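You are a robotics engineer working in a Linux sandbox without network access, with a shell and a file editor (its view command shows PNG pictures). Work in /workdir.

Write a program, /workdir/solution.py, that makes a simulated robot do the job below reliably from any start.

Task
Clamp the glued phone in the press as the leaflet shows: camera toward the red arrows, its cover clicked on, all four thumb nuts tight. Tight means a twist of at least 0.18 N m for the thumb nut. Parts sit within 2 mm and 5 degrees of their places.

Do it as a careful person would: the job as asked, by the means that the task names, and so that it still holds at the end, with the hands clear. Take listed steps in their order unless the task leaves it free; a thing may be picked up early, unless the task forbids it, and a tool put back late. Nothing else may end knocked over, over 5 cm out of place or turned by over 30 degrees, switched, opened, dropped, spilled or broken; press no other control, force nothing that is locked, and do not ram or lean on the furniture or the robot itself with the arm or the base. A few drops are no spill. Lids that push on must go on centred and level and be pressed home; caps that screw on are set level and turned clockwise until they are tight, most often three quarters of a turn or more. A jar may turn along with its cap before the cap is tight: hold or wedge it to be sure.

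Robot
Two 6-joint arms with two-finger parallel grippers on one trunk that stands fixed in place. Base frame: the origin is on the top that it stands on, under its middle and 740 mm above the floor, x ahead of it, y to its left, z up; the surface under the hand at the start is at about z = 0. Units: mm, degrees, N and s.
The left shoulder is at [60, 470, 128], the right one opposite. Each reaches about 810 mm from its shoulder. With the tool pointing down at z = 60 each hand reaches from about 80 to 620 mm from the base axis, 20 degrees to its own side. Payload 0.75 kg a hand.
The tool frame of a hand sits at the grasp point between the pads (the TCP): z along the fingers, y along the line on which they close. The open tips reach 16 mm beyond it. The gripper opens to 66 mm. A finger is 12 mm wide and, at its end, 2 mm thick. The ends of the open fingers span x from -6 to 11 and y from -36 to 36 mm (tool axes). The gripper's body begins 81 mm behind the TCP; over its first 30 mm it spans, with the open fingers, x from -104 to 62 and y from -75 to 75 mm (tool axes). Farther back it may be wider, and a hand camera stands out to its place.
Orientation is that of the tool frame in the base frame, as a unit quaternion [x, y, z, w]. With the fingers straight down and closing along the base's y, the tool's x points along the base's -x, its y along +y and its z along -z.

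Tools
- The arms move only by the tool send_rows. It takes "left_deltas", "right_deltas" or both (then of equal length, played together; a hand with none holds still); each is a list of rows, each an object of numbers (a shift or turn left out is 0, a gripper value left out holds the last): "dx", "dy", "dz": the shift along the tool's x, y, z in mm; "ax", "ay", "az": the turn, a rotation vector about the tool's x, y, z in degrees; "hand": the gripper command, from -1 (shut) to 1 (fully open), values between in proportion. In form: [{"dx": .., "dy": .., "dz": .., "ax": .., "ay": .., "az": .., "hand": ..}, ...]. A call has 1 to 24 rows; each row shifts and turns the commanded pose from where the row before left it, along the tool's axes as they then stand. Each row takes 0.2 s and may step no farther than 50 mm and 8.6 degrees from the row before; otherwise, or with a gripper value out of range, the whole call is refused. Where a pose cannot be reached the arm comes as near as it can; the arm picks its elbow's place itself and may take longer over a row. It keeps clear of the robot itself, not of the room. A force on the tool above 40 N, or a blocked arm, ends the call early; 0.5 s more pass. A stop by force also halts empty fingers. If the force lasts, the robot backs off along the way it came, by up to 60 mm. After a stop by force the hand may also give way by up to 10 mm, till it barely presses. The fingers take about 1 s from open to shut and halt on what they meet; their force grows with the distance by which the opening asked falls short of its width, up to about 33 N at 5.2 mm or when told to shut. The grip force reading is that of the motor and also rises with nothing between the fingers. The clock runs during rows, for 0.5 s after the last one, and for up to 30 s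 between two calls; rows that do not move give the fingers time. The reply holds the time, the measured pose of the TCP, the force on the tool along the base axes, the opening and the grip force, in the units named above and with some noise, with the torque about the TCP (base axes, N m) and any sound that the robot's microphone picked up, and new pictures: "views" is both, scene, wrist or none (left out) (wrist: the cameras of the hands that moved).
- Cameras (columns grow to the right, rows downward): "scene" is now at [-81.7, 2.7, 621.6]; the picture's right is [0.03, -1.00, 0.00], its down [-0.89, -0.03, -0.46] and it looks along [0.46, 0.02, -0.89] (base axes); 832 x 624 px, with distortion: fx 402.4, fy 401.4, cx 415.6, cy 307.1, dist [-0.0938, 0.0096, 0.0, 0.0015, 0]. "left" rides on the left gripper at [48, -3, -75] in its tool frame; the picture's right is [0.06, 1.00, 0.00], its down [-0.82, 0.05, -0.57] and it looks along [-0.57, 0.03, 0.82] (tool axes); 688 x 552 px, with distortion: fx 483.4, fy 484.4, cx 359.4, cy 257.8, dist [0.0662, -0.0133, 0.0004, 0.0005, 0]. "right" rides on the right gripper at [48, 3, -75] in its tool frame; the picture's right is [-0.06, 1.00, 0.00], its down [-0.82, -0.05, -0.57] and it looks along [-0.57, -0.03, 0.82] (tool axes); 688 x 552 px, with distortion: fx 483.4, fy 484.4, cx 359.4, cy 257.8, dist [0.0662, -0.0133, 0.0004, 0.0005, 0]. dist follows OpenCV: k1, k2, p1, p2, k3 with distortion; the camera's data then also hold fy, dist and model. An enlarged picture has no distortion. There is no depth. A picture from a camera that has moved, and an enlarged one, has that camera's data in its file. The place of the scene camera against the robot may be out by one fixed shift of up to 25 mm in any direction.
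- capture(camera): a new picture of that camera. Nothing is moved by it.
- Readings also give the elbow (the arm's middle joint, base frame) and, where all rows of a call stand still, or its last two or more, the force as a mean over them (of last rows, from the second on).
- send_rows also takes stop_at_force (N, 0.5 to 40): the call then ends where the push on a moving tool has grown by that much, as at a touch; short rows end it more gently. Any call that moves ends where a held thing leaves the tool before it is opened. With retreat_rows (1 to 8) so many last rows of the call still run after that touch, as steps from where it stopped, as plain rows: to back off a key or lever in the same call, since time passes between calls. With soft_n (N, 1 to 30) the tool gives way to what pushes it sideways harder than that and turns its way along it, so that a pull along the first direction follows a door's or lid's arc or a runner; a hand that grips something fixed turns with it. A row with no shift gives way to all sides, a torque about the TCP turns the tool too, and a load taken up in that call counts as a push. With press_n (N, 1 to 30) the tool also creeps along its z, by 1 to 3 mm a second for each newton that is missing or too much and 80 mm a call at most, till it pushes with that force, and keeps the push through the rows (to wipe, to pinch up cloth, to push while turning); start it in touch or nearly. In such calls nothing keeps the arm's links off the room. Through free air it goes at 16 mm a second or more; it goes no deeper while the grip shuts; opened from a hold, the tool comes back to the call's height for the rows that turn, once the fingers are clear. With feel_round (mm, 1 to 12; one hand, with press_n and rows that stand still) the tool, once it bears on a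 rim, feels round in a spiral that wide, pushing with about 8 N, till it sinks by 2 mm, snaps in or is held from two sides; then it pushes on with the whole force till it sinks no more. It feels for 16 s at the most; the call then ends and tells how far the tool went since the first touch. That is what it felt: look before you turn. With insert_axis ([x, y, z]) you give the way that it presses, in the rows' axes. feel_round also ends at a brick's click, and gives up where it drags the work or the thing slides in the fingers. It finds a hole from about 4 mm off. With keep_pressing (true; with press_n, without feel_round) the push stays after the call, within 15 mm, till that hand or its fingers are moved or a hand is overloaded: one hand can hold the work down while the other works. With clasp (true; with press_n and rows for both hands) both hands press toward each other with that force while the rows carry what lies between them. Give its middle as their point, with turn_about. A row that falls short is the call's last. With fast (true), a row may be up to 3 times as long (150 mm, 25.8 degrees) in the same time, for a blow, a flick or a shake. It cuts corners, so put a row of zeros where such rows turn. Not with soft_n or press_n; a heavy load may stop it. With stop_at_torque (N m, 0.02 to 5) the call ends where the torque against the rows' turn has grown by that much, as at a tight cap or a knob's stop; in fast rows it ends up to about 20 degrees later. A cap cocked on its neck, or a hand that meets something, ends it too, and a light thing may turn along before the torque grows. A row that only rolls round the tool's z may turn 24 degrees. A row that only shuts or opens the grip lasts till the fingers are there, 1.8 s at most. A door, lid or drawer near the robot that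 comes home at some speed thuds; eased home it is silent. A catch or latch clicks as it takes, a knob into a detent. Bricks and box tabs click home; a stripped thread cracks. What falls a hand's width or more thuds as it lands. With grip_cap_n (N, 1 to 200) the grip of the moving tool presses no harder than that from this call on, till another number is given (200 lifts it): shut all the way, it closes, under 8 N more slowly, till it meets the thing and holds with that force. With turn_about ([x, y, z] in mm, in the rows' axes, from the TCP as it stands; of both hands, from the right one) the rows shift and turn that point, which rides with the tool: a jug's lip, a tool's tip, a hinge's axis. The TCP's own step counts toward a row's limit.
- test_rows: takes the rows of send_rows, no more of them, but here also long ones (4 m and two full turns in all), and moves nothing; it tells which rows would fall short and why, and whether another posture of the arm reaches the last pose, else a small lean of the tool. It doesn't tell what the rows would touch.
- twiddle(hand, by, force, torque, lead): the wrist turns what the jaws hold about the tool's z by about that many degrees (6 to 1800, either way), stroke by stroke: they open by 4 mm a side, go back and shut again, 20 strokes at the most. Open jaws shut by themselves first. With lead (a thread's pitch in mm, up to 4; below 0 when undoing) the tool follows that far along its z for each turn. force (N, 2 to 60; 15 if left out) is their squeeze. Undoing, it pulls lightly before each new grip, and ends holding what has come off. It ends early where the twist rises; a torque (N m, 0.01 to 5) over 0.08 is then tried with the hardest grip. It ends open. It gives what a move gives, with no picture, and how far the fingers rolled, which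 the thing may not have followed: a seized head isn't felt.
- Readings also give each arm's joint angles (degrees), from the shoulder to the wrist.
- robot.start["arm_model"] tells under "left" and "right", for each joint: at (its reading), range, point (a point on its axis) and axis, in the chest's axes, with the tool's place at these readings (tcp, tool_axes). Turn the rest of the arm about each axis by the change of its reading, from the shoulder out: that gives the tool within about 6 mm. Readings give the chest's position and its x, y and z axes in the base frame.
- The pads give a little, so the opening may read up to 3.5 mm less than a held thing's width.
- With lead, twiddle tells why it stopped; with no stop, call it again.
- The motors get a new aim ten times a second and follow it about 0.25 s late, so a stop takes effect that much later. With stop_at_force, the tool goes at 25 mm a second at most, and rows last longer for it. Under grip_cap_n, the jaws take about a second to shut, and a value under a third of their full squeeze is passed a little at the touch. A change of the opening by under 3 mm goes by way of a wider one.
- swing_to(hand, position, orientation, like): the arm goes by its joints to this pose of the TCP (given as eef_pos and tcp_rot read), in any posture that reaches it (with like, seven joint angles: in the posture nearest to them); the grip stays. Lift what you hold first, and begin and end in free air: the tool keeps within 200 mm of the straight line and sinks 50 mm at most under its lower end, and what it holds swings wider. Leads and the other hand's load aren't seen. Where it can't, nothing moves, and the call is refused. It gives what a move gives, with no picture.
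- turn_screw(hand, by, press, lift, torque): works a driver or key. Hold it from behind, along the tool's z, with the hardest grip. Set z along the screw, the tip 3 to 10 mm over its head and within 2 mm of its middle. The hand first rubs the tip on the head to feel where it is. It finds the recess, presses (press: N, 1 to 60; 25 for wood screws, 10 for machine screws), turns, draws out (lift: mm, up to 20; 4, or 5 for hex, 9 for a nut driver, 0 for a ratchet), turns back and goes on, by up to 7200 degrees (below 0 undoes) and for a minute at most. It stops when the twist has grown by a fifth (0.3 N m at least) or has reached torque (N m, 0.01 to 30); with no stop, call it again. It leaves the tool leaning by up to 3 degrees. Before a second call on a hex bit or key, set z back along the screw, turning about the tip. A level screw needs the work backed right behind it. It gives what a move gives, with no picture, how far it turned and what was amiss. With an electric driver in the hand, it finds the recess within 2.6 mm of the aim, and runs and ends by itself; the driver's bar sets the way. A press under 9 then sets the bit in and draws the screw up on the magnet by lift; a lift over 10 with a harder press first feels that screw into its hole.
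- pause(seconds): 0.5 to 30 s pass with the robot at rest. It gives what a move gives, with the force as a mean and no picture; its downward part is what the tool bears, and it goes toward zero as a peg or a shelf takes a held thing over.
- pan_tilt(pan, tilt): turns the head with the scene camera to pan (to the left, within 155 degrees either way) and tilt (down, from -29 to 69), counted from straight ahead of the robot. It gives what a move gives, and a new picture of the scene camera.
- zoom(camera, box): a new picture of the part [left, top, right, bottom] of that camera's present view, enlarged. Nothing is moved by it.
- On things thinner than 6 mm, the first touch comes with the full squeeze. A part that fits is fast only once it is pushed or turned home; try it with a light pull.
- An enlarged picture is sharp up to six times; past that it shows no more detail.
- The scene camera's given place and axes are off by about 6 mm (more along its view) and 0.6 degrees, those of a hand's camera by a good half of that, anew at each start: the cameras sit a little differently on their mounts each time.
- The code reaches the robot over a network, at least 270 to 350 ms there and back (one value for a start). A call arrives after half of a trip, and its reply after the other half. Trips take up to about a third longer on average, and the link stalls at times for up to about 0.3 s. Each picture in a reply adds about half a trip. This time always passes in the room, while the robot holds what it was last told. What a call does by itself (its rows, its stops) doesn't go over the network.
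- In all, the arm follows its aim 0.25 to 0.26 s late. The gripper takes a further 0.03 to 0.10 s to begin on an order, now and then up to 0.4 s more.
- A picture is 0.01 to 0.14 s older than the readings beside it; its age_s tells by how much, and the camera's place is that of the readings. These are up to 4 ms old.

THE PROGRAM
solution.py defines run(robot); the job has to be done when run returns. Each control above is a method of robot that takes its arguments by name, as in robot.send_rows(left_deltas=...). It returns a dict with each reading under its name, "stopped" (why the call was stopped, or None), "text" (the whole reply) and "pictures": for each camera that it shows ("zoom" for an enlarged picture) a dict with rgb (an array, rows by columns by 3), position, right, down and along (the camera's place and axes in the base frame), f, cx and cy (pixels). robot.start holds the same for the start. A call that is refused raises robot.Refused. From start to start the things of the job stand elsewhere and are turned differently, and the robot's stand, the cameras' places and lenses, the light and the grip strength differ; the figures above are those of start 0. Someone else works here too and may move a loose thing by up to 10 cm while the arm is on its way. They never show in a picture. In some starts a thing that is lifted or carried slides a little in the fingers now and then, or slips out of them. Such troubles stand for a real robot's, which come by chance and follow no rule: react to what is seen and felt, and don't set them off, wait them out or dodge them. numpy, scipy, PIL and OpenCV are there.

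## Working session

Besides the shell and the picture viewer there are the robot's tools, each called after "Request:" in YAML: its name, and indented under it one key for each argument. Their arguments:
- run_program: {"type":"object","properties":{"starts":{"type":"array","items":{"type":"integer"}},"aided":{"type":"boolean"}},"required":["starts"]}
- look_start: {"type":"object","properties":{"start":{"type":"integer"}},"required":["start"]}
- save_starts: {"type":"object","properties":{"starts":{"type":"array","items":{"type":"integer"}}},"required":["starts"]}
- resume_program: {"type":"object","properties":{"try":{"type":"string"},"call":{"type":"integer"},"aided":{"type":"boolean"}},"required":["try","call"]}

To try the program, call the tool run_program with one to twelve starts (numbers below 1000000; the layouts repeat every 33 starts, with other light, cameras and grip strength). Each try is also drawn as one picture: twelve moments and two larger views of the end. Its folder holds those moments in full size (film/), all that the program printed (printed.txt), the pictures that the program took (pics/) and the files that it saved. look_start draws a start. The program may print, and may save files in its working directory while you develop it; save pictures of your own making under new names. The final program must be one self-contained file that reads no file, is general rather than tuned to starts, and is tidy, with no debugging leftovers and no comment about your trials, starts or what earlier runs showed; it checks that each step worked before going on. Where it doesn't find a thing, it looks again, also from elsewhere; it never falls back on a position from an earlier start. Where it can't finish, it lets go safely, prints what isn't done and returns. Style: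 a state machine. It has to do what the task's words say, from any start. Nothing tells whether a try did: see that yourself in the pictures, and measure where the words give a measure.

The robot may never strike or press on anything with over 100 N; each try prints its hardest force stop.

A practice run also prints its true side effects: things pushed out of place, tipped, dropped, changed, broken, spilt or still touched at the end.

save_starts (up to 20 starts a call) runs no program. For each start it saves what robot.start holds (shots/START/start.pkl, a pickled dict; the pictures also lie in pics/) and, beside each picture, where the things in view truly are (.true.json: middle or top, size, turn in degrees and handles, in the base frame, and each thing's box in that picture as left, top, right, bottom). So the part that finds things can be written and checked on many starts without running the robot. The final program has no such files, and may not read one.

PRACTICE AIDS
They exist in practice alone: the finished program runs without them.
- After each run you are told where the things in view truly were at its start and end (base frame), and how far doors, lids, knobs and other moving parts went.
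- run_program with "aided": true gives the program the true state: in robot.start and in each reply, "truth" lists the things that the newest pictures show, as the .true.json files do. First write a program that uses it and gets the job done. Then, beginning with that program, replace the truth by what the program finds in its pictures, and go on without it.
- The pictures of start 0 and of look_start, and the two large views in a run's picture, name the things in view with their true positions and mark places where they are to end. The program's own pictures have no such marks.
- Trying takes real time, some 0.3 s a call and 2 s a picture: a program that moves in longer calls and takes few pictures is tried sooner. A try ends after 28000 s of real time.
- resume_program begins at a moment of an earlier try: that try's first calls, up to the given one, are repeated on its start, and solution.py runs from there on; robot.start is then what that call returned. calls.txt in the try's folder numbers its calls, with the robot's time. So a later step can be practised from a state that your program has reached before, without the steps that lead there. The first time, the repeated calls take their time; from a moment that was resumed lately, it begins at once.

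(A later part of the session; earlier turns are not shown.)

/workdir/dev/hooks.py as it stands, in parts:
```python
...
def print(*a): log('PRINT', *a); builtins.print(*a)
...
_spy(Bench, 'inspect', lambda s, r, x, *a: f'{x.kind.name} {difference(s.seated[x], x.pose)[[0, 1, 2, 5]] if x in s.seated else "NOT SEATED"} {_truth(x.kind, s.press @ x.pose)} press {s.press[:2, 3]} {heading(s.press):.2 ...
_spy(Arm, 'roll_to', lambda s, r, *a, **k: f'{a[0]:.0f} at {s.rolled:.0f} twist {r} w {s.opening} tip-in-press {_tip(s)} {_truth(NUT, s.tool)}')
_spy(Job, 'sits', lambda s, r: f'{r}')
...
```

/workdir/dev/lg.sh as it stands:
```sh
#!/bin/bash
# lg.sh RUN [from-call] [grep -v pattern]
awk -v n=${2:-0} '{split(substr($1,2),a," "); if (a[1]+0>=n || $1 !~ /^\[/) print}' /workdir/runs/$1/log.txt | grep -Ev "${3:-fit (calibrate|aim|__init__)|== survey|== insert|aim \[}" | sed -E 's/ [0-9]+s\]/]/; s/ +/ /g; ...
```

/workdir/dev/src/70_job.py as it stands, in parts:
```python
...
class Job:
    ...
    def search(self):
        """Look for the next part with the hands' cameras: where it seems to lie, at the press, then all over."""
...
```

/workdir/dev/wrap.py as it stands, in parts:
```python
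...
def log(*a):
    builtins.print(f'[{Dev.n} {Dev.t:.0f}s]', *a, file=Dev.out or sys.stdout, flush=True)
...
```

Request:
run_program:
  starts: [0,24,4,18,3,9,29,30]
  aided: true

```text
start 0: the program ran to its end; ended at 2543 s after 1226 calls; force stops 0; side effects: none; picture: runs/022_start0/film.png
truly, at the start (base frame, mm): green press pad middle [263.0, 117.0, 17.0], turned -90.0 degrees; glued phone middle [407.0, 117.0, 18.0], turned -90.0 degrees; orange press pad middle [490.0, 254.0, 10.0], turned 84.0 degrees; press bar middle [389.0, -211.0, 11.0], turned -90.0 degrees; press bar middle [445.0, -211.0, 11.0], turned -90.0 degrees; stop sleeve middle [183.0, -212.0, 12.0], turned 98.0 degrees; buffer ring middle [478.0, -296.0, 10.0], turned -71.0 degrees; stop sleeve middle [430.0, -58.0, 18.0], turned 70.0 degrees; buffer ring middle [450.0, -113.0, 10.0], turned -58.0 degrees; stop sleeve middle [61.0, -196.0, 12.0], turned -11.0 degrees; buffer ring middle [335.0, -284.0, 10.0], turned -169.0 degrees; stop sleeve middle [182.0, -137.0, 12.0], turned -5.0 degrees; buffer ring middle [125.0, -138.0, 4.0], turned 147.0 degrees; white phone cover middle [263.0, 220.0, 15.0], turned -90.0 degrees; thumb nut middle [107.0, 5.0, 7.0], turned -178.0 degrees; thumb nut middle [172.0, -7.0, 7.0], turned 22.0 degrees
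truly, at the end (base frame, mm): green press pad middle [307.0, -28.0, 19.0], turned -89.0 degrees; glued phone middle [308.0, -27.0, 26.0], turned -89.0 degrees; orange press pad middle [307.0, -28.0, 35.0], turned 91.0 degrees; press bar middle [342.0, -28.0, 46.0], turned -89.0 degrees; press bar middle [272.0, -29.0, 46.0], turned -89.0 degrees; stop sleeve middle [273.0, -76.0, 28.0], turned 103.0 degrees; buffer ring middle [273.0, -77.0, 55.0], turned -7.0 degrees; stop sleeve middle [271.0, 19.0, 28.0], turned 18.0 degrees; buffer ring middle [271.0, 20.0, 55.0], turned -140.0 degrees; stop sleeve middle [343.0, -74.0, 28.0], turned -21.0 degrees; buffer ring middle [343.0, -75.0, 55.0], turned -128.0 degrees; stop sleeve middle [341.0, 21.0, 28.0], turned -158.0 degrees; buffer ring middle [341.0, 20.0, 55.0], turned -28.0 degrees; white phone cover middle [308.0, -27.0, 30.0], turned -89.0 degrees; thumb nut middle [271.0, 20.0, 66.0], turned 141.0 degrees; thumb nut middle [341.0, 21.0, 66.0], turned -80.0 degrees
Setback in tighten: the hand does not come to rest at the nut.
Setback in tighten: the right arm stopped: stopped in row 8 (right hand): the held thing left the tool; the commanded pose is now the measured one.
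Setback in tighten: the hand does not come to rest at the nut.
Setback in tighten: the hand does not come to rest at the nut.
Setback in tighten: the hand does not come to rest at the nut.
Setback in tighten: the hand does not come to rest at the nut.
Setback in tighten: the hand does not come to rest at the nut.
Setback in tighten: the hand does not come to rest at the nut.
Setback in tighten: the fingers lost the nut.
Setback in tighten: the fingers lost the nut.
Setback in tighten: the fingers lost the nut.
Setback in tighten: the fingers lost the nut.
Setback in tighten: the fingers lost the nut.
Setback in tighten: the fingers lost the nut.
Not done: nut not tight, nut not checked.

start 24: the program ran to its end; ended at 2120 s after 1036 calls; force stops 0; side effects: none; picture: runs/022_start24/film.png
truly, at the start (base frame, mm): green press pad middle [263.0, 167.0, 17.0], turned -90.0 degrees; glued phone middle [407.0, 167.0, 18.0], turned -90.0 degrees; orange press pad middle [480.0, 318.0, 11.0], turned -160.0 degrees; press bar middle [307.0, -194.0, 11.0], turned -155.0 degrees; press bar middle [451.0, -125.0, 11.0], turned 77.0 degrees; stop sleeve middle [278.0, -264.0, 18.0], turned 179.0 degrees; buffer ring middle [203.0, -307.0, 4.0], turned -164.0 degrees; stop sleeve middle [175.0, -22.0, 7.0], turned -92.0 degrees; buffer ring middle [180.0, 18.0, 4.0], turned 152.0 degrees; stop sleeve middle [152.0, -182.0, 12.0], turned -1.0 degrees; buffer ring middle [299.0, -67.0, 10.0], turned -106.0 degrees; stop sleeve middle [272.0, -100.0, 18.0], turned 52.0 degrees; buffer ring middle [419.0, -348.0, 4.0], turned -99.0 degrees; white phone cover middle [263.0, 270.0, 15.0], turned -90.0 degrees; thumb nut middle [454.0, 72.0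, 13.0], turned 98.0 degrees; thumb nut middle [101.0, -88.0, 7.0], turned -112.0 degrees
truly, at the end (base frame, mm): green press pad middle [314.0, 44.0, 19.0], turned -91.0 degrees; glued phone middle [315.0, 43.0, 26.0], turned -91.0 degrees; orange press pad middle [313.0, 43.0, 35.0], turned -92.0 degrees; press bar middle [279.0, 44.0, 46.0], turned -92.0 degrees; press bar middle [350.0, 44.0, 46.0], turned 88.0 degrees; stop sleeve middle [278.0, -4.0, 28.0], turned -174.0 degrees; buffer ring middle [349.0, -4.0, 55.0], turned -17.0 degrees; stop sleeve middle [280.0, 93.0, 28.0], turned -158.0 degrees; buffer ring middle [281.0, 92.0, 55.0], turned 98.0 degrees; stop sleeve middle [348.0, -5.0, 28.0], turned 1.0 degrees; buffer ring middle [351.0, 91.0, 55.0], turned -130.0 degrees; stop sleeve middle [350.0, 91.0, 28.0], turned 93.0 degrees; buffer ring middle [278.0, -3.0, 55.0], turned -57.0 degrees; white phone cover middle [315.0, 43.0, 30.0], turned -91.0 degrees; thumb nut middle [280.0, 93.0, 66.0], turned 60.0 degrees; thumb nut middle [350.0, 91.0, 66.0], turned -143.0 degrees
Setback in tighten: the hand does not come to rest at the nut.
Setback in tighten: the hand does not come to rest at the nut.
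Setback in tighten: the hand does not come to rest at the nut.
Setback in tighten: the hand does not come to rest at the nut.
Setback in tighten: the fingers lost the nut.
Setback in tighten: the hand does not come to rest at the nut.
Setback in tighten: the fingers lost the nut.
Not done: nut not tight, nut not checked, nut not checked, nut not checked.

start 4: the program ran to its end; ended at 3190 s after 1575 calls; force stops 0; side effects: none; picture: runs/022_start4/film.png
truly, at the start (base frame, mm): green press pad middle [263.0, 117.0, 17.0], turned -90.0 degrees; glued phone middle [407.0, 117.0, 18.0], turned -90.0 degrees; orange press pad middle [466.0, 239.0, 11.0], turned 77.0 degrees; press bar middle [313.0, -229.0, 11.0], turned -76.0 degrees; press bar middle [445.0, -211.0, 11.0], turned -90.0 degrees; stop sleeve middle [183.0, -204.0, 12.0], turned -83.0 degrees; buffer ring middle [425.0, -119.0, 10.0], turned 150.0 degrees; stop sleeve middle [238.0, -252.0, 18.0], turned 176.0 degrees; buffer ring middle [427.0, -385.0, 4.0], turned -171.0 degrees; stop sleeve middle [158.0, -351.0, 12.0], turned 121.0 degrees; buffer ring middle [181.0, 10.0, 7.0], turned 162.0 degrees; stop sleeve middle [198.0, -254.0, 18.0], turned 31.0 degrees; buffer ring middle [93.0, -103.0, 4.0], turned 76.0 degrees; white phone cover middle [263.0, 220.0, 15.0], turned -90.0 degrees; thumb nut middle [88.0, -341.0, 7.0], turned 173.0 degrees; thumb nut middle [119.0, -162.0, 7.0], turned -102.0 degrees
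truly, at the end (base frame, mm): green press pad middle [310.0, -24.0, 19.0], turned 90.0 degrees; glued phone middle [309.0, -24.0, 26.0], turned -90.0 degrees; orange press pad middle [309.0, -24.0, 35.0], turned 90.0 degrees; press bar middle [274.0, -24.0, 46.0], turned -91.0 degrees; press bar middle [345.0, -24.0, 46.0], turned -91.0 degrees; stop sleeve middle [275.0, 24.0, 28.0], turned 149.0 degrees; buffer ring middle [345.0, 24.0, 55.0], turned 96.0 degrees; stop sleeve middle [345.0, 24.0, 28.0], turned 38.0 degrees; buffer ring middle [273.0, -72.0, 55.0], turned -129.0 degrees; stop sleeve middle [274.0, -72.0, 28.0], turned -2.0 degrees; buffer ring middle [275.0, 24.0, 55.0], turned -114.0 degrees; stop sleeve middle [344.0, -73.0, 28.0], turned 141.0 degrees; buffer ring middle [344.0, -72.0, 55.0], turned 58.0 degrees; white phone cover middle [309.0, -24.0, 30.0], turned -90.0 degrees; thumb nut middle [274.0, -72.0, 66.0], turned -21.0 degrees; thumb nut middle [275.0, 24.0, 66.0], turned 151.0 degrees
Setback in insert: the orange pad does not go into its place.
Setback in fetch: the sleeve is no longer where it was seen.
Setback in fetch: a pose is out of reach.
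Setback in fetch: a pose is out of reach.
Setback in tighten: the hand does not come to rest at the nut.
Setback in tighten: the fingers lost the nut.
Setback in tighten: the hand does not come to rest at the nut.
Setback in tighten: the fingers lost the nut.
Not done: nut not checked, nut not checked, nut not checked, nut not checked.

start 18: the program ran to its end; ended at 2295 s after 1141 calls; force stops 0; side effects: none; picture: runs/022_start18/film.png
truly, at the start (base frame, mm): green press pad middle [263.0, 167.0, 17.0], turned -90.0 degrees; glued phone middle [407.0, 167.0, 18.0], turned -90.0 degrees; orange press pad middle [386.0, 285.0, 11.0], turned 159.0 degrees; press bar middle [409.0, -132.0, 11.0], turned 92.0 degrees; press bar middle [464.0, -147.0, 11.0], turned 90.0 degrees; stop sleeve middle [182.0, 230.0, 12.0], turned 102.0 degrees; buffer ring middle [293.0, -149.0, 10.0], turned 120.0 degrees; stop sleeve middle [105.0, 84.0, 12.0], turned 43.0 degrees; buffer ring middle [435.0, 7.0, 10.0], turned 67.0 degrees; stop sleeve middle [374.0, -243.0, 18.0], turned -161.0 degrees; buffer ring middle [269.0, -226.0, 10.0], turned 127.0 degrees; stop sleeve middle [194.0, 50.0, 18.0], turned -77.0 degrees; buffer ring middle [182.0, -128.0, 7.0], turned 47.0 degrees; white phone cover middle [263.0, 270.0, 15.0], turned -90.0 degrees; thumb nut middle [76.0, -202.0, 7.0], turned -49.0 degrees; thumb nut middle [334.0, -74.0, 13.0], turned -126.0 degrees
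truly, at the end (base frame, mm): green press pad middle [314.0, 71.0, 19.0], turned -98.0 degrees; glued phone middle [314.0, 71.0, 26.0], turned -98.0 degrees; orange press pad middle [313.0, 71.0, 35.0], turned -98.0 degrees; press bar middle [348.0, 66.0, 46.0], turned 82.0 degrees; press bar middle [279.0, 76.0, 46.0], turned 81.0 degrees; stop sleeve middle [286.0, 125.0, 28.0], turned 91.0 degrees; buffer ring middle [341.0, 19.0, 55.0], turned 68.0 degrees; stop sleeve middle [355.0, 115.0, 28.0], turned 35.0 degrees; buffer ring middle [286.0, 124.0, 55.0], turned 54.0 degrees; stop sleeve middle [272.0, 29.0, 28.0], turned -146.0 degrees; buffer ring middle [272.0, 29.0, 55.0], turned 63.0 degrees; stop sleeve middle [341.0, 20.0, 28.0], turned 43.0 degrees; buffer ring middle [355.0, 114.0, 55.0], turned 0.0 degrees; white phone cover middle [314.0, 71.0, 30.0], turned -98.0 degrees; thumb nut middle [272.0, 29.0, 66.0], turned -139.0 degrees; thumb nut middle [286.0, 124.0, 66.0], turned -174.0 degrees
Setback in fetch: the sleeve is no longer where it was seen.
Setback in tighten: the fingers lost the nut.
Setback in tighten: the hand does not come to rest at the nut.
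Setback in tighten: the fingers lost the nut.
Setback in tighten: the hand does not come to rest at the nut.
Setback in tighten: the hand does not come to rest at the nut.
Setback in tighten: the fingers lost the nut.
Setback in tighten: the left arm stopped: stopped in row 5 (left hand): the held thing left the tool; the commanded pose is now the measured one.
Setback in tighten: the left arm stopped: stopped in row 7 (left hand): the held thing left the tool; the commanded pose is now the measured one.
Setback in tighten: the fingers lost the nut.
Setback in tighten: the hand does not come to rest at the nut.
Not done: nut not tight, nut not tight, nut not checked, nut not checked.

start 3: the program ran to its end; ended at 1446 s after 815 calls; force stops 0; side effects: none; picture: runs/022_start3/film.png
truly, at the start (base frame, mm): green press pad middle [263.0, 167.0, 17.0], turned -90.0 degrees; glued phone middle [407.0, 167.0, 18.0], turned -90.0 degrees; orange press pad middle [431.0, 314.0, 11.0], turned -123.0 degrees; press bar middle [386.0, -128.0, 11.0], turned -100.0 degrees; press bar middle [445.0, -161.0, 11.0], turned -90.0 degrees; stop sleeve middle [183.0, -300.0, 12.0], turned 87.0 degrees; buffer ring middle [257.0, -179.0, 10.0], turned 26.0 degrees; stop sleeve middle [157.0, 125.0, 12.0], turned 148.0 degrees; buffer ring middle [468.0, 2.0, 10.0], turned -148.0 degrees; stop sleeve middle [202.0, 7.0, 18.0], turned -28.0 degrees; buffer ring middle [318.0, -128.0, 10.0], turned -143.0 degrees; stop sleeve middle [479.0, -214.0, 18.0], turned 180.0 degrees; buffer ring middle [93.0, -137.0, 4.0], turned 85.0 degrees; white phone cover middle [263.0, 270.0, 15.0], turned -90.0 degrees; thumb nut middle [336.0, -209.0, 13.0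], turned 19.0 degrees; thumb nut middle [423.0, 27.0, 13.0], turned 69.0 degrees
truly, at the end (base frame, mm): green press pad middle [310.0, 25.0, 19.0], turned -90.0 degrees; glued phone middle [310.0, 25.0, 26.0], turned -90.0 degrees; orange press pad middle [310.0, 25.0, 35.0], turned -90.0 degrees; press bar middle [345.0, 24.0, 46.0], turned -90.0 degrees; press bar middle [275.0, 24.0, 46.0], turned -90.0 degrees; stop sleeve middle [275.0, -23.0, 28.0], turned 24.0 degrees; buffer ring middle [275.0, -24.0, 55.0], turned 75.0 degrees; stop sleeve middle [275.0, 73.0, 28.0], turned 167.0 degrees; buffer ring middle [275.0, 73.0, 55.0], turned -134.0 degrees; stop sleeve middle [345.0, 73.0, 28.0], turned -33.0 degrees; buffer ring middle [345.0, 73.0, 55.0], turned -117.0 degrees; stop sleeve middle [345.0, -23.0, 28.0], turned -109.0 degrees; buffer ring middle [345.0, -23.0, 55.0], turned 84.0 degrees; white phone cover middle [310.0, 25.0, 30.0], turned -90.0 degrees; thumb nut middle [345.0, -23.0, 72.0], turned 53.0 degrees; thumb nut middle [275.0, 73.0, 72.0], turned 53.0 degrees
Setback in search: no nut that can be taken is to be seen.
Setback in search: no nut that can be taken is to be seen.
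Setback in search: no nut that can be taken is to be seen.
Setback in search: no nut that can be taken is to be seen.
Setback in search: no nut that can be taken is to be seen.
Setback in search: no nut that can be taken is to be seen.
Setback in search: no nut that can be taken is to be seen.
Setback in search: no nut that can be taken is to be seen.
Setback in search: no nut that can be taken is to be seen.
Setback in search: no nut that can be taken is to be seen.
Setback in search: no nut that can be taken is to be seen.
Setback in search: no nut that can be taken is to be seen.
Setback in search: no nut that can be taken is to be seen.
Setback in search: no nut that can be taken is to be seen.
Setback in search: no nut that can be taken is to be seen.
Not done: nut not in place, nut not tight, nut not tight, nut not tight, nut not tight.

start 9: the program ran to its end; ended at 2308 s after 1124 calls; force stops 0; side effects: none; picture: runs/022_start9/film.png
truly, at the start (base frame, mm): green press pad middle [263.0, 167.0, 17.0], turned -90.0 degrees; glued phone middle [407.0, 167.0, 18.0], turned -90.0 degrees; orange press pad middle [436.0, 303.0, 11.0], turned -101.0 degrees; press bar middle [399.0, -180.0, 11.0], turned -95.0 degrees; press bar middle [445.0, -161.0, 11.0], turned -90.0 degrees; stop sleeve middle [268.0, -118.0, 18.0], turned -148.0 degrees; buffer ring middle [94.0, -141.0, 4.0], turned 25.0 degrees; stop sleeve middle [124.0, -19.0, 12.0], turned -97.0 degrees; buffer ring middle [73.0, -194.0, 4.0], turned -95.0 degrees; stop sleeve middle [180.0, 87.0, 12.0], turned 72.0 degrees; buffer ring middle [118.0, -293.0, 4.0], turned -125.0 degrees; stop sleeve middle [157.0, -40.0, 12.0], turned 152.0 degrees; buffer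 ring middle [333.0, -140.0, 10.0], turned 141.0 degrees; white phone cover middle [263.0, 270.0, 15.0], turned -90.0 degrees; thumb nut middle [418.0, 46.0, 13.0], turned -171.0 degrees; thumb nut middle [429.0, -48.0, 13.0], turned -112.0 degrees
truly, at the end (base frame, mm): green press pad middle [307.0, 25.0, 19.0], turned -93.0 degrees; glued phone middle [307.0, 25.0, 26.0], turned -93.0 degrees; orange press pad middle [307.0, 26.0, 35.0], turned -93.0 degrees; press bar middle [272.0, 27.0, 46.0], turned -93.0 degrees; press bar middle [342.0, 23.0, 46.0], turned -93.0 degrees; stop sleeve middle [269.0, -21.0, 28.0], turned -157.0 degrees; buffer ring middle [274.0, 75.0, 55.0], turned -153.0 degrees; stop sleeve middle [345.0, 72.0, 28.0], turned -84.0 degrees; buffer ring middle [340.0, -24.0, 55.0], turned -115.0 degrees; stop sleeve middle [274.0, 75.0, 28.0], turned 84.0 degrees; buffer ring middle [269.0, -21.0, 55.0], turned 124.0 degrees; stop sleeve middle [339.0, -25.0, 28.0], turned 142.0 degrees; buffer ring middle [345.0, 71.0, 55.0], turned 153.0 degrees; white phone cover middle [307.0, 25.0, 30.0], turned -93.0 degrees; thumb nut middle [274.0, 75.0, 66.0], turned 139.0 degrees; thumb nut middle [344.0, 72.0, 66.0], turned -123.0 degrees
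Setback in tighten: the hand does not come to rest at the nut.
Setback in tighten: the fingers lost the nut.
Setback in tighten: the hand does not come to rest at the nut.
Setback in tighten: the hand does not come to rest at the nut.
Setback in tighten: the fingers lost the nut.
Setback in tighten: the hand does not come to rest at the nut.
Setback in tighten: the fingers lost the nut.
Setback in tighten: the fingers lost the nut.
Not done: nut not checked, nut not checked, nut not checked, nut not checked.

start 29: the program ran to its end; ended at 411 s after 209 calls; force stops 0; side effects: none; picture: runs/022_start29/film.png
truly, at the start (base frame, mm): green press pad middle [263.0, 167.0, 17.0], turned -90.0 degrees; glued phone middle [407.0, 167.0, 18.0], turned -90.0 degrees; orange press pad middle [465.0, 321.0, 11.0], turned -116.0 degrees; press bar middle [389.0, -161.0, 11.0], turned -90.0 degrees; press bar middle [492.0, -243.0, 10.0], turned -159.0 degrees; stop sleeve middle [142.0, -328.0, 12.0], turned 135.0 degrees; buffer ring middle [187.0, 94.0, 9.0], turned 168.0 degrees; stop sleeve middle [127.0, -241.0, 12.0], turned -145.0 degrees; buffer ring middle [314.0, -87.0, 10.0], turned 34.0 degrees; stop sleeve middle [217.0, -107.0, 18.0], turned 127.0 degrees; buffer ring middle [173.0, -107.0, 4.0], turned -118.0 degrees; stop sleeve middle [94.0, -107.0, 12.0], turned 61.0 degrees; buffer ring middle [190.0, -148.0, 10.0], turned 114.0 degrees; white phone cover middle [263.0, 270.0, 15.0], turned -90.0 degrees; thumb nut middle [277.0, -239.0, 13.0], turned -141.0 degrees; thumb nut middle [446.0, 54.0, 13.0], turned 94.0 degrees
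truly, at the end (base frame, mm): green press pad middle [311.0, 24.0, 19.0], turned -90.0 degrees; glued phone middle [310.0, 24.0, 26.0], turned -90.0 degrees; orange press pad middle [311.0, 26.0, 35.0], turned -90.0 degrees; press bar middle [389.0, -161.0, 11.0], turned -90.0 degrees; press bar middle [493.0, -243.0, 10.0], turned -158.0 degrees; stop sleeve middle [142.0, -328.0, 12.0], turned 135.0 degrees; buffer ring middle [187.0, 94.0, 9.0], turned 168.0 degrees; stop sleeve middle [127.0, -241.0, 12.0], turned -145.0 degrees; buffer ring middle [314.0, -87.0, 10.0], turned 34.0 degrees; stop sleeve middle [217.0, -107.0, 18.0], turned 128.0 degrees; buffer ring middle [173.0, -107.0, 4.0], turned -118.0 degrees; stop sleeve middle [94.0, -107.0, 12.0], turned 61.0 degrees; buffer ring middle [190.0, -148.0, 10.0], turned 114.0 degrees; white phone cover middle [310.0, 24.0, 30.0], turned -90.0 degrees; thumb nut middle [277.0, -239.0, 13.0], turned -141.0 degrees; thumb nut middle [446.0, 54.0, 13.0], turned 94.0 degrees
Setback in insert: the left arm stopped: stopped in row 16 (left hand): the held thing left the tool; the commanded pose is now the measured one.
Setback in fetch: a pose is out of reach.
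Setback in fetch: a pose is out of reach.
Setback in fetch: a pose is out of reach.
Setback in fetch: a pose is out of reach.
Setback in fetch: a pose is out of reach.
Setback in fetch: a pose is out of reach.
Setback in fetch: a pose is out of reach.
Setback in fetch: a pose is out of reach.
Setback in fetch: a pose is out of reach.
Setback in fetch: a pose is out of reach.
Setback in fetch: a pose is out of reach.
Setback in fetch: a pose is out of reach.
Setback in fetch: a pose is out of reach.
Not done: sleeve not in place, sleeve not in place, sleeve not in place, sleeve not in place, bar not in place, bar not in place, ring not in place, ring not in place, ring not in place, ring not in place, nut not in place, nut not in place, nut not in place, nut not in place, nut not tight, nut not tight, nut not tight, nut not tight.

start 30: the program ran to its end; ended at 2443 s after 1188 calls; force stops 0; side effects: none; picture: runs/022_start30/film.png
truly, at the start (base frame, mm): green press pad middle [263.0, 167.0, 17.0], turned -90.0 degrees; glued phone middle [407.0, 167.0, 18.0], turned -90.0 degrees; orange press pad middle [501.0, 304.0, 9.0], turned -21.0 degrees; press bar middle [389.0, -161.0, 11.0], turned -90.0 degrees; press bar middle [445.0, -161.0, 11.0], turned -90.0 degrees; stop sleeve middle [453.0, -273.0, 18.0], turned -30.0 degrees; buffer ring middle [425.0, 78.0, 10.0], turned 136.0 degrees; stop sleeve middle [134.0, -200.0, 12.0], turned -130.0 degrees; buffer ring middle [414.0, -4.0, 10.0], turned 168.0 degrees; stop sleeve middle [207.0, 61.0, 18.0], turned -101.0 degrees; buffer ring middle [279.0, -70.0, 10.0], turned 106.0 degrees; stop sleeve middle [282.0, -110.0, 18.0], turned -13.0 degrees; buffer ring middle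 [191.0, -227.0, 10.0], turned 62.0 degrees; white phone cover middle [263.0, 270.0, 15.0], turned -90.0 degrees; thumb nut middle [131.0, 162.0, 7.0], turned -170.0 degrees; thumb nut middle [288.0, -245.0, 13.0], turned 9.0 degrees
truly, at the end (base frame, mm): green press pad middle [296.0, 45.0, 19.0], turned -95.0 degrees; glued phone middle [297.0, 45.0, 26.0], turned -95.0 degrees; orange press pad middle [296.0, 45.0, 35.0], turned -95.0 degrees; press bar middle [332.0, 41.0, 46.0], turned -96.0 degrees; press bar middle [261.0, 48.0, 46.0], turned -96.0 degrees; stop sleeve middle [257.0, 0.0, 28.0], turned -3.0 degrees; buffer ring middle [267.0, 96.0, 55.0], turned 112.0 degrees; stop sleeve middle [327.0, -6.0, 28.0], turned -120.0 degrees; buffer ring middle [337.0, 90.0, 55.0], turned 126.0 degrees; stop sleeve middle [267.0, 96.0, 28.0], turned -69.0 degrees; buffer ring middle [327.0, -6.0, 55.0], turned 115.0 degrees; stop sleeve middle [337.0, 89.0, 28.0], turned 7.0 degrees; buffer ring middle [256.0, 1.0, 55.0], turned 89.0 degrees; white phone cover middle [297.0, 45.0, 30.0], turned -95.0 degrees; thumb nut middle [266.0, 96.0, 66.0], turned 177.0 degrees; thumb nut middle [257.0, 1.0, 66.0], turned 92.0 degrees
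Setback in check: the nut does not sit in its place.
Setback in survey: the right arm stopped: a row was out of reach.
Setback in recover: the right arm stopped: a row was out of reach.
Setback in recover: the right arm stopped: a row was out of reach.
Setback in recover: the right arm stopped: a row was out of reach.
Setback in recover: the right arm stopped: a row was out of reach.
Setback in recover: the right arm stopped: a row was out of reach.
Setback in recover: the right arm stopped: a row was out of reach.
Setback in recover: the right arm stopped: a row was out of reach.
Setback in check: the nut does not sit in its place.
Setback in fetch: the nut is no longer where it was seen.
Setback in tighten: the fingers lost the nut.
Setback in tighten: the hand does not come to rest at the nut.
Setback in tighten: the fingers lost the nut.
Setback in tighten: the fingers lost the nut.
Setback in tighten: the hand does not come to rest at the nut.
Setback in tighten: the hand does not come to rest at the nut.
Setback in tighten: the hand does not come to rest at the nut.
Setback in tighten: the hand does not come to rest at the nut.
Setback in tighten: the fingers lost the nut.
Setback in tighten: the hand does not come to rest at the nut.
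Setback in tighten: the hand does not come to rest at the nut.
Setback in tighten: the hand does not come to rest at the nut.
Setback in tighten: the hand does not come to rest at the nut.
Setback in tighten: the hand does not come to rest at the nut.
Not done: nut not tight, nut not checked, nut not checked.
```

```bash
cd /workdir; n=$(grep "== tighten" runs/022_start9/log.txt | head -1 | sed 's/\[//; s/ .*//'); dev/lg.sh 022_start9 $n 'fit |== survey|strayed|edge' | sed -E 's/TRUE (\[[^]]*\]) yaw ([-0-9.]+) tilt.*/T\1 \2/; s/tip-in-press//' | head -150
```

```text
[469] == tighten 
[471] inspect nut [0.07 -0.16 5.11 0.00] T[275.0, 73.0, 72.0] 173.0
[472] roll_to -160 at -160 twist -0.08 w 35.6  [-33.69 42.72 99.30] T[275.0, 73.0, 72.0] 173.0
[475] settle [0.02 -0.35 -0.53 -0.27]
[476] roll_to 130 at 130 twist 0.01 w 23.6  [-35.10 48.39 45.56] T[275.0, 73.0, 71.0] -123.0
[477] roll_to -160 at -160 twist -0.05 w 35.5  [-36.98 49.79 44.06] T[275.0, 73.0, 71.0] -123.0
[478] settle [-0.15 -0.51 1.44 -0.32]
[479] roll_to 130 at 130 twist 0.08 w 24.7  [-35.13 48.41 43.31] T[275.0, 73.0, 70.0] -52.0
[480] roll_to -160 at -160 twist -0.06 w 36.1  [-34.85 49.02 42.82] T[275.0, 73.0, 70.0] -52.0
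[480] settle [-0.13 -0.49 1.93 -0.00]
[481] roll_to 130 at 130 twist 0.06 w 23.6  [-35.15 48.55 41.72] T[275.0, 73.0, 69.0] 15.0
[482] roll_to -160 at -160 twist -0.02 w 35.5  [-35.45 50.03 41.66] T[275.0, 73.0, 69.0] 15.0
[483] settle [0.27 -0.36 2.11 -0.17]
[484] roll_to 130 at 130 twist 0.14 w 23.4  [-34.10 48.51 41.45] T[275.0, 73.0, 68.0] 101.0
[485] roll_to -160 at -160 twist -0.06 w 36.2  [-34.43 48.57 41.31] T[275.0, 73.0, 68.0] 101.0
[485] settle [-0.54 -0.04 1.82 -0.00]
[486] roll_to 130 at 130 twist 0.02 w 24.9  [-34.79 48.39 40.76] T[275.0, 73.0, 68.0] 173.0
[487] roll_to -160 at -160 twist -0.02 w 36.1  [-34.70 47.33 40.64] T[275.0, 73.0, 68.0] 173.0
[488] settle [0.12 -0.01 1.70 -0.31]
[489] roll_to 130 at 130 twist 0.07 w 23.4  [-34.83 48.52 40.00] T[275.0, 73.0, 67.0] -120.0
[490] roll_to -160 at -160 twist -0.05 w 35.8  [-35.21 49.79 40.09] T[275.0, 73.0, 67.0] -120.0
[491] settle [0.44 -0.81 1.30 -0.08]
[492] roll_to 130 at 130 twist 0.1 w 24.5  [-35.36 48.35 39.67] T[275.0, 73.0, 66.0] -47.0
[493] roll_to -160 at -160 twist -0.09 w 35.8  [-35.36 48.13 39.72] T[275.0, 73.0, 66.0] -47.0
[493] settle [0.40 0.39 0.99 -0.00]
[494] STOPPED send_rows stopped in row 8 (left hand): the torque grew by the amount asked; the commanded pose is now the measured one
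[494] roll_to 130 at -18 twist -0.12 w 24.1  [-36.42 49.57 39.64] T[275.0, 73.0, 66.0] 165.0
[495] set_opening 0 -> 23.4
[496] roll_to -16 at -16 twist 0.26 w 23.2  [-36.46 49.54 39.56] T[275.0, 73.0, 66.0] 163.0
[497] roll_to -13 at -13 twist 0.23 w 23.2  [-36.36 49.61 39.65] T[275.0, 73.0, 66.0] 161.0
[498] roll_to -11 at -11 twist 0.32 w 23.2  [-36.36 49.64 39.64] T[275.0, 73.0, 66.0] 159.0
[499] roll_to -8 at -8 twist 0.33 w 23.2  [-36.27 49.72 39.56] T[275.0, 73.0, 66.0] 156.0
[500] roll_to -6 at -6 twist 0.41 w 23.0  [-36.20 49.74 39.63] T[275.0, 73.0, 66.0] 154.0
[501] roll_to -3 at -3 twist 0.41 w 23.0  [-36.22 49.77 39.61] T[275.0, 73.0, 66.0] 152.0
[502] roll_to -1 at -1 twist 0.43 w 23.0  [-36.04 49.86 39.55] T[275.0, 73.0, 66.0] 150.0
[503] set_opening 36 -> 36.5
[508] inspect nut [0.22 -0.41 -1.47 -0.00] T[275.0, 73.0, 66.0] 149.0
[510] == tighten 
[512] inspect nut [-0.12 -0.31 6.66 -0.00] T[345.0, 73.0, 72.0] -91.0
[513] roll_to -160 at -160 twist -0.04 w 35.2  [35.13 -44.82 93.54] T[345.0, 73.0, 72.0] -91.0
[517] settle [1.04 -0.28 -1.79 -0.07]
[518] roll_to 130 at 130 twist 0.1 w 23.7  [35.22 -47.57 49.67] T[345.0, 73.0, 72.0] -91.0
[519] roll_to -160 at -160 twist -0.02 w 36.4  [33.50 -47.98 49.69] T[345.0, 73.0, 72.0] -91.0
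[523] settle [0.24 -0.92 -2.47 -0.08]
[524] roll_to 130 at 130 twist 0.06 w 25.0  [35.07 -47.22 50.25] T[345.0, 73.0, 72.0] -91.0
[525] roll_to -160 at -160 twist -0.02 w 36.2  [35.11 -47.35 51.85] T[345.0, 73.0, 72.0] -91.0
[527] settle [0.91 -0.61 0.41 -0.28]
[528] roll_to 130 at 130 twist 0.08 w 23.7  [34.76 -47.14 43.20] T[345.0, 73.0, 72.0] -91.0
[529] roll_to -160 at -160 twist -0.05 w 36.1  [34.04 -47.37 42.40] T[345.0, 73.0, 72.0] -91.0
[529] settle [1.10 -0.28 2.40 -0.00]
[530] roll_to 130 at 130 twist 0.06 w 23.7  [35.89 -49.09 41.72] T[345.0, 73.0, 72.0] -91.0
[531] roll_to -160 at -160 twist -0.07 w 36.4  [35.08 -46.88 43.92] T[345.0, 73.0, 72.0] -91.0
[531] settle [0.05 -0.74 0.07 -0.00]
[532] roll_to 130 at 130 twist 0.05 w 25.1  [35.21 -47.17 42.24] T[345.0, 73.0, 72.0] -91.0
[533] roll_to -160 at -160 twist -0.02 w 35.9  [34.61 -46.62 42.04] T[345.0, 73.0, 72.0] -91.0
[533] settle [0.52 -1.01 1.15 -0.00]
[534] roll_to 130 at 130 twist 0.1 w 23.4  [34.90 -47.18 40.45] T[345.0, 73.0, 72.0] -91.0
[535] roll_to -160 at -160 twist 0.01 w 35.6  [33.65 -47.95 40.59] T[345.0, 73.0, 72.0] -91.0
[537] settle [-0.30 -0.60 0.81 -0.01]
[538] roll_to 130 at 130 twist 0.02 w 25.1  [35.07 -47.37 41.53] T[345.0, 73.0, 72.0] -91.0
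[539] roll_to -160 at -160 twist -0.04 w 35.8  [34.16 -48.27 39.67] T[345.0, 73.0, 72.0] -91.0
[539] settle [1.00 0.63 1.91 -0.00]
[540] STOPPED send_rows stopped in row 15 (right hand): the torque grew by the amount asked; the commanded pose is now the measured one
[540] roll_to 130 at 117 twist -0.06 w 23.2  [30.83 -43.59 39.40] T[345.0, 72.0, 72.0] -92.0
[541] set_opening 0 -> 22.5
[542] roll_to 119 at 119 twist 0.23 w 22.5  [30.66 -43.66 39.44] T[345.0, 72.0, 72.0] -92.0
[543] roll_to 122 at 122 twist 0.25 w 22.5  [30.80 -43.34 39.45] T[345.0, 72.0, 72.0] -92.0
[544] roll_to 124 at 124 twist 0.32 w 22.4  [31.00 -43.35 39.38] T[345.0, 72.0, 72.0] -92.0
[545] roll_to 127 at 127 twist 0.35 w 22.4  [30.97 -43.28 39.43] T[345.0, 72.0, 72.0] -92.0
[546] roll_to 129 at 129 twist 0.09 w 22.4  [31.22 -42.91 39.38] T[345.0, 72.0, 72.0] -92.0
[547] roll_to 132 at 132 twist 0.11 w 21.8  [31.36 -42.38 39.48] T[345.0, 72.0, 72.0] -92.0
[548] roll_to -160 at -160 twist -0.02 w 35.7  [32.00 -44.71 38.66] T[345.0, 72.0, 72.0] -92.0
[554] settle [-2.12 -0.46 -4.94 -0.52]
[554] PRINT Setback in tighten: the hand does not come to rest at the nut.
[554] == recover nut right from [340.91 -25.96 72.13] t0 to [341.08 -26.59 65.80] lean 0 cost 0.0 seat
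[555] set_opening 36 -> 35.7
[561] == tighten 
[563] inspect nut [-0.33 0.32 6.50 0.00] T[345.0, 72.0, 72.0] -92.0
[564] roll_to -160 at -160 twist 0.02 w 36.5  [35.05 45.12 96.41] T[345.0, 72.0, 72.0] -92.0
[566] settle [1.17 0.20 0.27 0.23]
[567] roll_to 130 at 130 twist 0.09 w 23.6  [35.03 48.88 45.33] T[345.0, 72.0, 71.0] -25.0
[568] roll_to -160 at -160 twist 0.0 w 35.5  [33.57 48.96 44.30] T[345.0, 72.0, 71.0] -25.0
[568] settle [1.13 -0.17 2.04 0.00]
[569] roll_to 130 at 130 twist 0.09 w 23.7  [31.43 49.77 43.40] T[344.0, 73.0, 70.0] 63.0
[570] roll_to -160 at -160 twist -0.01 w 35.8  [32.75 49.85 42.43] T[344.0, 73.0, 70.0] 63.0
[571] settle [0.66 -0.48 -1.28 0.05]
[572] roll_to 130 at 130 twist 0.13 w 24.9  [34.42 49.45 48.21] T[344.0, 73.0, 69.0] 137.0
[573] roll_to -160 at -160 twist -0.08 w 36.2  [35.20 48.78 50.97] T[344.0, 73.0, 69.0] 137.0
[574] settle [0.38 -0.51 -0.79 -0.03]
[575] roll_to 130 at 130 twist 0.07 w 23.5  [34.57 49.75 42.39] T[344.0, 73.0, 68.0] -159.0
[576] roll_to -160 at -160 twist -0.05 w 35.6  [33.23 50.87 41.86] T[344.0, 73.0, 68.0] -159.0
[577] settle [-0.63 0.55 2.15 -0.14]
[578] roll_to 130 at 130 twist 0.1 w 23.6  [35.88 49.36 40.06] T[344.0, 73.0, 68.0] -70.0
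[579] roll_to -160 at -160 twist -0.02 w 35.7  [34.92 48.01 39.65] T[344.0, 73.0, 68.0] -70.0
[581] settle [0.15 -0.10 -0.26 -0.12]
[582] roll_to 130 at 130 twist 0.09 w 25.0  [34.18 49.39 40.73] T[344.0, 73.0, 67.0] 1.0
[583] roll_to -160 at -160 twist 0.02 w 36.0  [33.56 49.88 39.86] T[344.0, 73.0, 67.0] 1.0
[585] settle [0.87 -0.32 1.18 -0.14]
[586] roll_to 130 at 130 twist 0.05 w 23.4  [34.29 49.47 42.55] T[344.0, 73.0, 66.0] 65.0
[587] roll_to -160 at -160 twist -0.05 w 35.7  [35.28 47.66 46.70] T[344.0, 73.0, 66.0] 65.0
[588] settle [0.92 -0.72 0.59 -0.19]
[589] STOPPED send_rows stopped in row 10 (left hand): the torque grew by the amount asked; the commanded pose is now the measured one
[589] roll_to 130 at 25 twist 0.02 w 23.8  [33.47 48.60 37.69] T[343.0, 74.0, 66.0] -100.0
[590] set_opening 0 -> 23.3
[591] roll_to 28 at 28 twist 0.24 w 23.2  [33.50 48.49 37.81] T[343.0, 74.0, 66.0] -101.0
[592] roll_to 30 at 30 twist 0.34 w 23.2  [33.33 48.50 37.68] T[343.0, 74.0, 66.0] -104.0
[593] roll_to 33 at 33 twist 0.33 w 23.3  [33.34 48.44 37.73] T[343.0, 74.0, 66.0] -106.0
[594] roll_to 35 at 35 twist 0.46 w 23.3  [33.22 48.47 37.70] T[343.0, 74.0, 66.0] -108.0
[595] set_opening 36 -> 36.4
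[600] inspect nut [-0.47 -0.18 -0.27 0.00] T[343.0, 74.0, 66.0] -108.0
[602] == tighten 
[604] inspect nut [-0.16 -0.23 6.81 -0.00] T[273.0, 74.0, 66.0] 150.0
[605] roll_to -160 at -160 twist 0.0 w 35.7  [-32.61 -44.89 97.71] T[273.0, 74.0, 66.0] 150.0
[607] settle [-0.81 -0.25 -0.89 0.06]
[608] roll_to 130 at 130 twist 0.07 w 23.3  [-35.40 -48.31 45.57] T[273.0, 73.0, 66.0] 150.0
[609] roll_to -160 at -160 twist -0.07 w 35.5  [-35.20 -49.79 44.20] T[273.0, 73.0, 66.0] 150.0
[610] settle [-0.73 0.07 -2.33 -0.04]
[611] roll_to 130 at 130 twist 0.08 w 24.8  [-35.40 -48.15 51.14] T[273.0, 74.0, 66.0] 150.0
[612] roll_to -160 at -160 twist -0.08 w 35.8  [-35.64 -46.58 53.45] T[273.0, 74.0, 66.0] 150.0
[613] settle [-0.82 0.01 0.38 0.00]
[614] roll_to 130 at 130 twist 0.1 w 24.6  [-35.04 -48.77 44.62] T[273.0, 73.0, 66.0] 150.0
[615] roll_to -160 at -160 twist -0.05 w 35.9  [-35.47 -49.46 43.53] T[273.0, 73.0, 66.0] 150.0
[615] settle [-0.02 0.50 2.00 -0.00]
[616] roll_to 130 at 130 twist 0.13 w 23.4  [-34.87 -49.52 42.73] T[273.0, 73.0, 66.0] 150.0
[617] roll_to -160 at -160 twist 0.02 w 36.5  [-35.11 -49.40 41.47] T[273.0, 73.0, 66.0] 150.0
[619] settle [-0.42 -0.09 -2.04 -0.07]
[620] roll_to 130 at 130 twist 0.09 w 25.2  [-34.73 -49.52 43.20] T[273.0, 73.0, 66.0] 150.0
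[621] roll_to -160 at -160 twist -0.04 w 36.3  [-34.92 -49.20 42.01] T[273.0, 73.0, 66.0] 150.0
[621] settle [-0.57 0.25 1.90 -0.00]
[622] roll_to 130 at 130 twist 0.07 w 23.5  [-35.55 -48.85 41.09] T[273.0, 73.0, 66.0] 150.0
[623] roll_to -160 at -160 twist -0.05 w 35.3  [-35.23 -49.65 40.71] T[273.0, 73.0, 66.0] 150.0
[623] settle [-0.26 0.70 2.40 -0.00]
[624] roll_to 130 at 130 twist 0.06 w 23.4  [-35.61 -48.43 40.01] T[273.0, 73.0, 66.0] 150.0
[625] roll_to -160 at -160 twist -0.03 w 36.3  [-35.85 -49.66 39.69] T[273.0, 73.0, 66.0] 150.0
[627] settle [-0.72 -0.51 -0.56 -0.08]
[628] STOPPED send_rows stopped in row 12 (right hand): the torque grew by the amount asked; the commanded pose is now the measured one
[628] roll_to 130 at 40 twist -0.09 w 24.2  [-37.30 -49.84 41.47] T[273.0, 73.0, 66.0] 150.0
[629] set_opening 0 -> 23.2
[630] roll_to 43 at 43 twist 0.42 w 23.2  [-37.38 -49.83 41.48] T[273.0, 73.0, 66.0] 150.0
[631] set_opening 36 -> 36.1
[636] inspect nut [-0.17 -0.14 0.49 -0.00] T[273.0, 73.0, 66.0] 150.0
[638] == tighten 
[640] inspect nut [0.20 -0.45 -1.40 -0.00] T[273.0, 73.0, 66.0] 150.0
[641] roll_to -160 at -160 twist -0.03 w 36.4  [-32.42 43.83 96.47] T[273.0, 73.0, 66.0] 150.0
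[643] settle [-0.48 0.42 -1.63 0.09]
[644] STOPPED send_rows stopped in row 7 (left hand): the torque grew by the amount asked; the commanded pose is now the measured one
[644] roll_to 130 at -58 twist -0.02 w 10.2  [-52.59 50.49 41.20] T[273.0, 73.0, 66.0] 147.0
[644] PRINT Setback in tighten: the fingers lost the nut.
[644] == recover nut left from [271.19 70.42 64.33] t0 to [270.97 70.83 65.80] lean 0 cost 0.0 seat
[645] set_opening 36 -> 35.8
```

```bash
cd /workdir && cat > dev/nuts.py <<'E'
import re,sys
def show(run,first=0,last=10**9):
    line=''
    for l in open(f'/workdir/runs/{run}/log.txt'):
        m=re.match(r'\[(\d+) ',l)
        if not m or not first<=int(m[1])<=last: continue
        if '== tighten' in l: print(line); line=f'[{m[1]}]'
        elif not line: continue
        elif 'inspect nut' in l: line+=' see'+(re.search(r'nut \[.*?\]',l)[0].split()[-2] if 'NOT' not in l else 'NO')
        elif 'roll_to' in l:
            a=re.search(r'roll_to (\S+) at (\S+) twist (\S+) w (\S+) tip-in-press \[(.*?)\]',l); p=[float(x) for x in a[5].split()]
            off=((abs(p[0])-35)**2+(abs(p[1])-48)**2)**.5
            if a[1]=='-160': continue
            if a[1]=='130' and 'draw' not in line[-1:] and prev!='draw': line+=f' {"S" if a[2]!="130" else ""}{a[2] if a[2]!="130" else ""}(z{p[2]:.0f} o{off:.0f}'+(f' w{a[4]}' if float(a[4])<23 else '')+')'
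            else: line+=f' {float(a[3])*100:.0f}'
        elif 'set_opening 0' in l: line+=' D'+l.split()[-1]+':'
        elif 'Setback' in l: line+=' !'+l.split(': ')[-1][:22].strip()
        if 'set_opening 0' in l: prev='draw'
        elif 'roll_to -160' in l or 'settle' in l: prev=''
    print(line)
show(sys.argv[1],*map(int,sys.argv[2:]))
E
python3 dev/nuts.py 022_start9 630 | cut -c1-260; echo; python3 dev/nuts.py 022_start4 | cut -c1-260 | head -24
```

```text
[638] see-1.40 S-58(z41 o18 w10.2) !the fingers lost the n
[650] see0.83 S-157(z38 o2) D23.2: 38 39 40 48
[668] see0.02 S-136(z39 o2) D24.2: 33 38 36 34 31 26 20 25 17 17 13 5 see-0.87
[699] see0.54 S-129(z40 o7) D22.6: 36 32 11 22 !the hand does not come
[724] see-1.16 S-128(z40 o5) D23.0: 39 46 see-1.64
[742] see0.67 S-145(z43 o6) D22.5: 17 28 46
[759] see-0.14 S-133(z40 o1) D23.6: 42
[772] see0.76 S-92(z39 o4) D23.3: 43 see0.62
[791] see-1.53 S-91(z41 o3) D23.3: 48 see-1.45
[807] see0.70 S-142(z42 o1) D23.6: 50
[821] see-0.01 S-87(z40 o2) D23.8: 52 see-0.59
[837] see0.60 S-124(z39 o7) D22.3: 21 22 20 !the hand does not come
[865] see-1.34 S-61(z40 o14 w12.0) !the fingers lost the n
[878] see0.78 S-137(z39 o2) D24.1: 39 41 38 38 34 32 29 22 20 15 7 9 see0.90
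[906] see1.14 S-90(z40 o9) D23.2: 38 42 see0.94
[922] see1.21 S-88(z42 o7) D22.5: 32 46 see0.96
[939] see-1.71 S-117(z41 o5) D22.8: 33 17 12 S-91(z41 o13 w19.2) D11.0: 18 !the hand does not come
[972] see1.18 S-136(z39 o4) D23.7: 54
[991] see0.87 S-81(z40 o13 w18.3) !the fingers lost the n
[1003] see1.18 S-122(z41 o0) D24.5: 41 34 30 28 33 21 27 19 4 19 2 see0.88
[1029] see-1.82 S-56(z40 o14 w16.8) !the fingers lost the n
[1041] see0.60 S-133(z40 o1) D24.2: 41 43
[1056] see0.77 S-122(z43 o5) D23.0: 38 48 see0.95
[1075] see0.83 S-75(z41 o2) D24.6: 42 see1.04
[1091] see-1.50 S-120(z40 o1) D24.2: 44 see-1.76
[1107] see0.70 S-94(z40 o4) D23.1: 31 42 see0.85


[588] see5.38 (z46 o0) (z44 o0) (z43 o1) (z42 o1) (z41 o0) (z40 o0) (z40 o1) S6(z40 o0) D23.2: 25 31 33 36 34 43 see-1.02
[624] see6.98 (z45 o1) (z44 o1) (z50 o2) (z43 o1) (z43 o1) (z42 o1) (z40 o1) S37(z39 o2) D23.5: 20 31 28 33 44 see0.94
[664] see6.72 (z43 o1) (z49 o1) (z44 o0) (z42 o0) (z41 o1) (z40 o1) (z41 o0) S43(z38 o8 w22.8) D22.0: 9 19 13 !the hand does not come
[713] see6.83 (z45 o1) (z49 o1) (z46 o1) (z43 o1) (z42 o1) (z41 o1) (z40 o2) S43(z40 o2) D23.1: 30 32 31 38 43 see1.21
[754] see-1.07 S-158(z41 o2) D23.5: 33 46
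[770] see0.95 S-119(z40 o2) D24.5: 29 39 35 31 28 23 23 20 9 6 5 see0.93
[795] see-0.12 S-146(z40 o3) D23.0: 28 34 42
[810] see0.88 S-154(z43 o1) D24.1: -1 1 6 13 23 23 25 28 35 31 36 36 46 see1.04
[837] see-1.22 S-156(z40 o1) D23.4: 42
[851] see1.03 S-53(z39 o16 w11.3) !the fingers lost the n
[864] see-0.24 S-135(z39 o3) D23.2: 37 44
[879] see0.77 S-116(z39 o3) D23.9: 37 41 26 37 !the hand does not come
[906] see-1.13 S-155(z40 o2) D23.0: 37 49
[922] see1.23 S-118(z39 o4) D24.7: 43 see0.90
[938] see-0.51 S-123(z40 o7 w22.9) D22.2: 11 10 15 S-129(z43 o2) D24.5: 40 42 see-0.69
[967] see1.10 S-124(z39 o0) D23.2: 42 see0.92
[984] see-0.82 S-157(z42 o1) D23.1: 32 44
[1003] see0.97 S-153(z41 o1) D24.9: 10 15 19 17 12 7 19 S-123(z41 o2) D24.5: 36 42 see0.90
[1030] see0.11 S-90(z39 o3) D23.6: 42 see-0.76
[1046] see0.65 S-156(z40 o0) D24.5: 30 26 27 24 20 23 2 2 6 1 10 18 24 34 35 41 38 38 see1.07
[1080] see-1.12 S-153(z41 o2) D23.1: 35 45
[1095] see1.00 S-119(z41 o2) D24.6: 34 31 35 33 33 24 23 21 10 9 -1 4 13 20 38 42 see0.93
[1126] see-0.15 S-130(z39 o3) D24.0: 46
```

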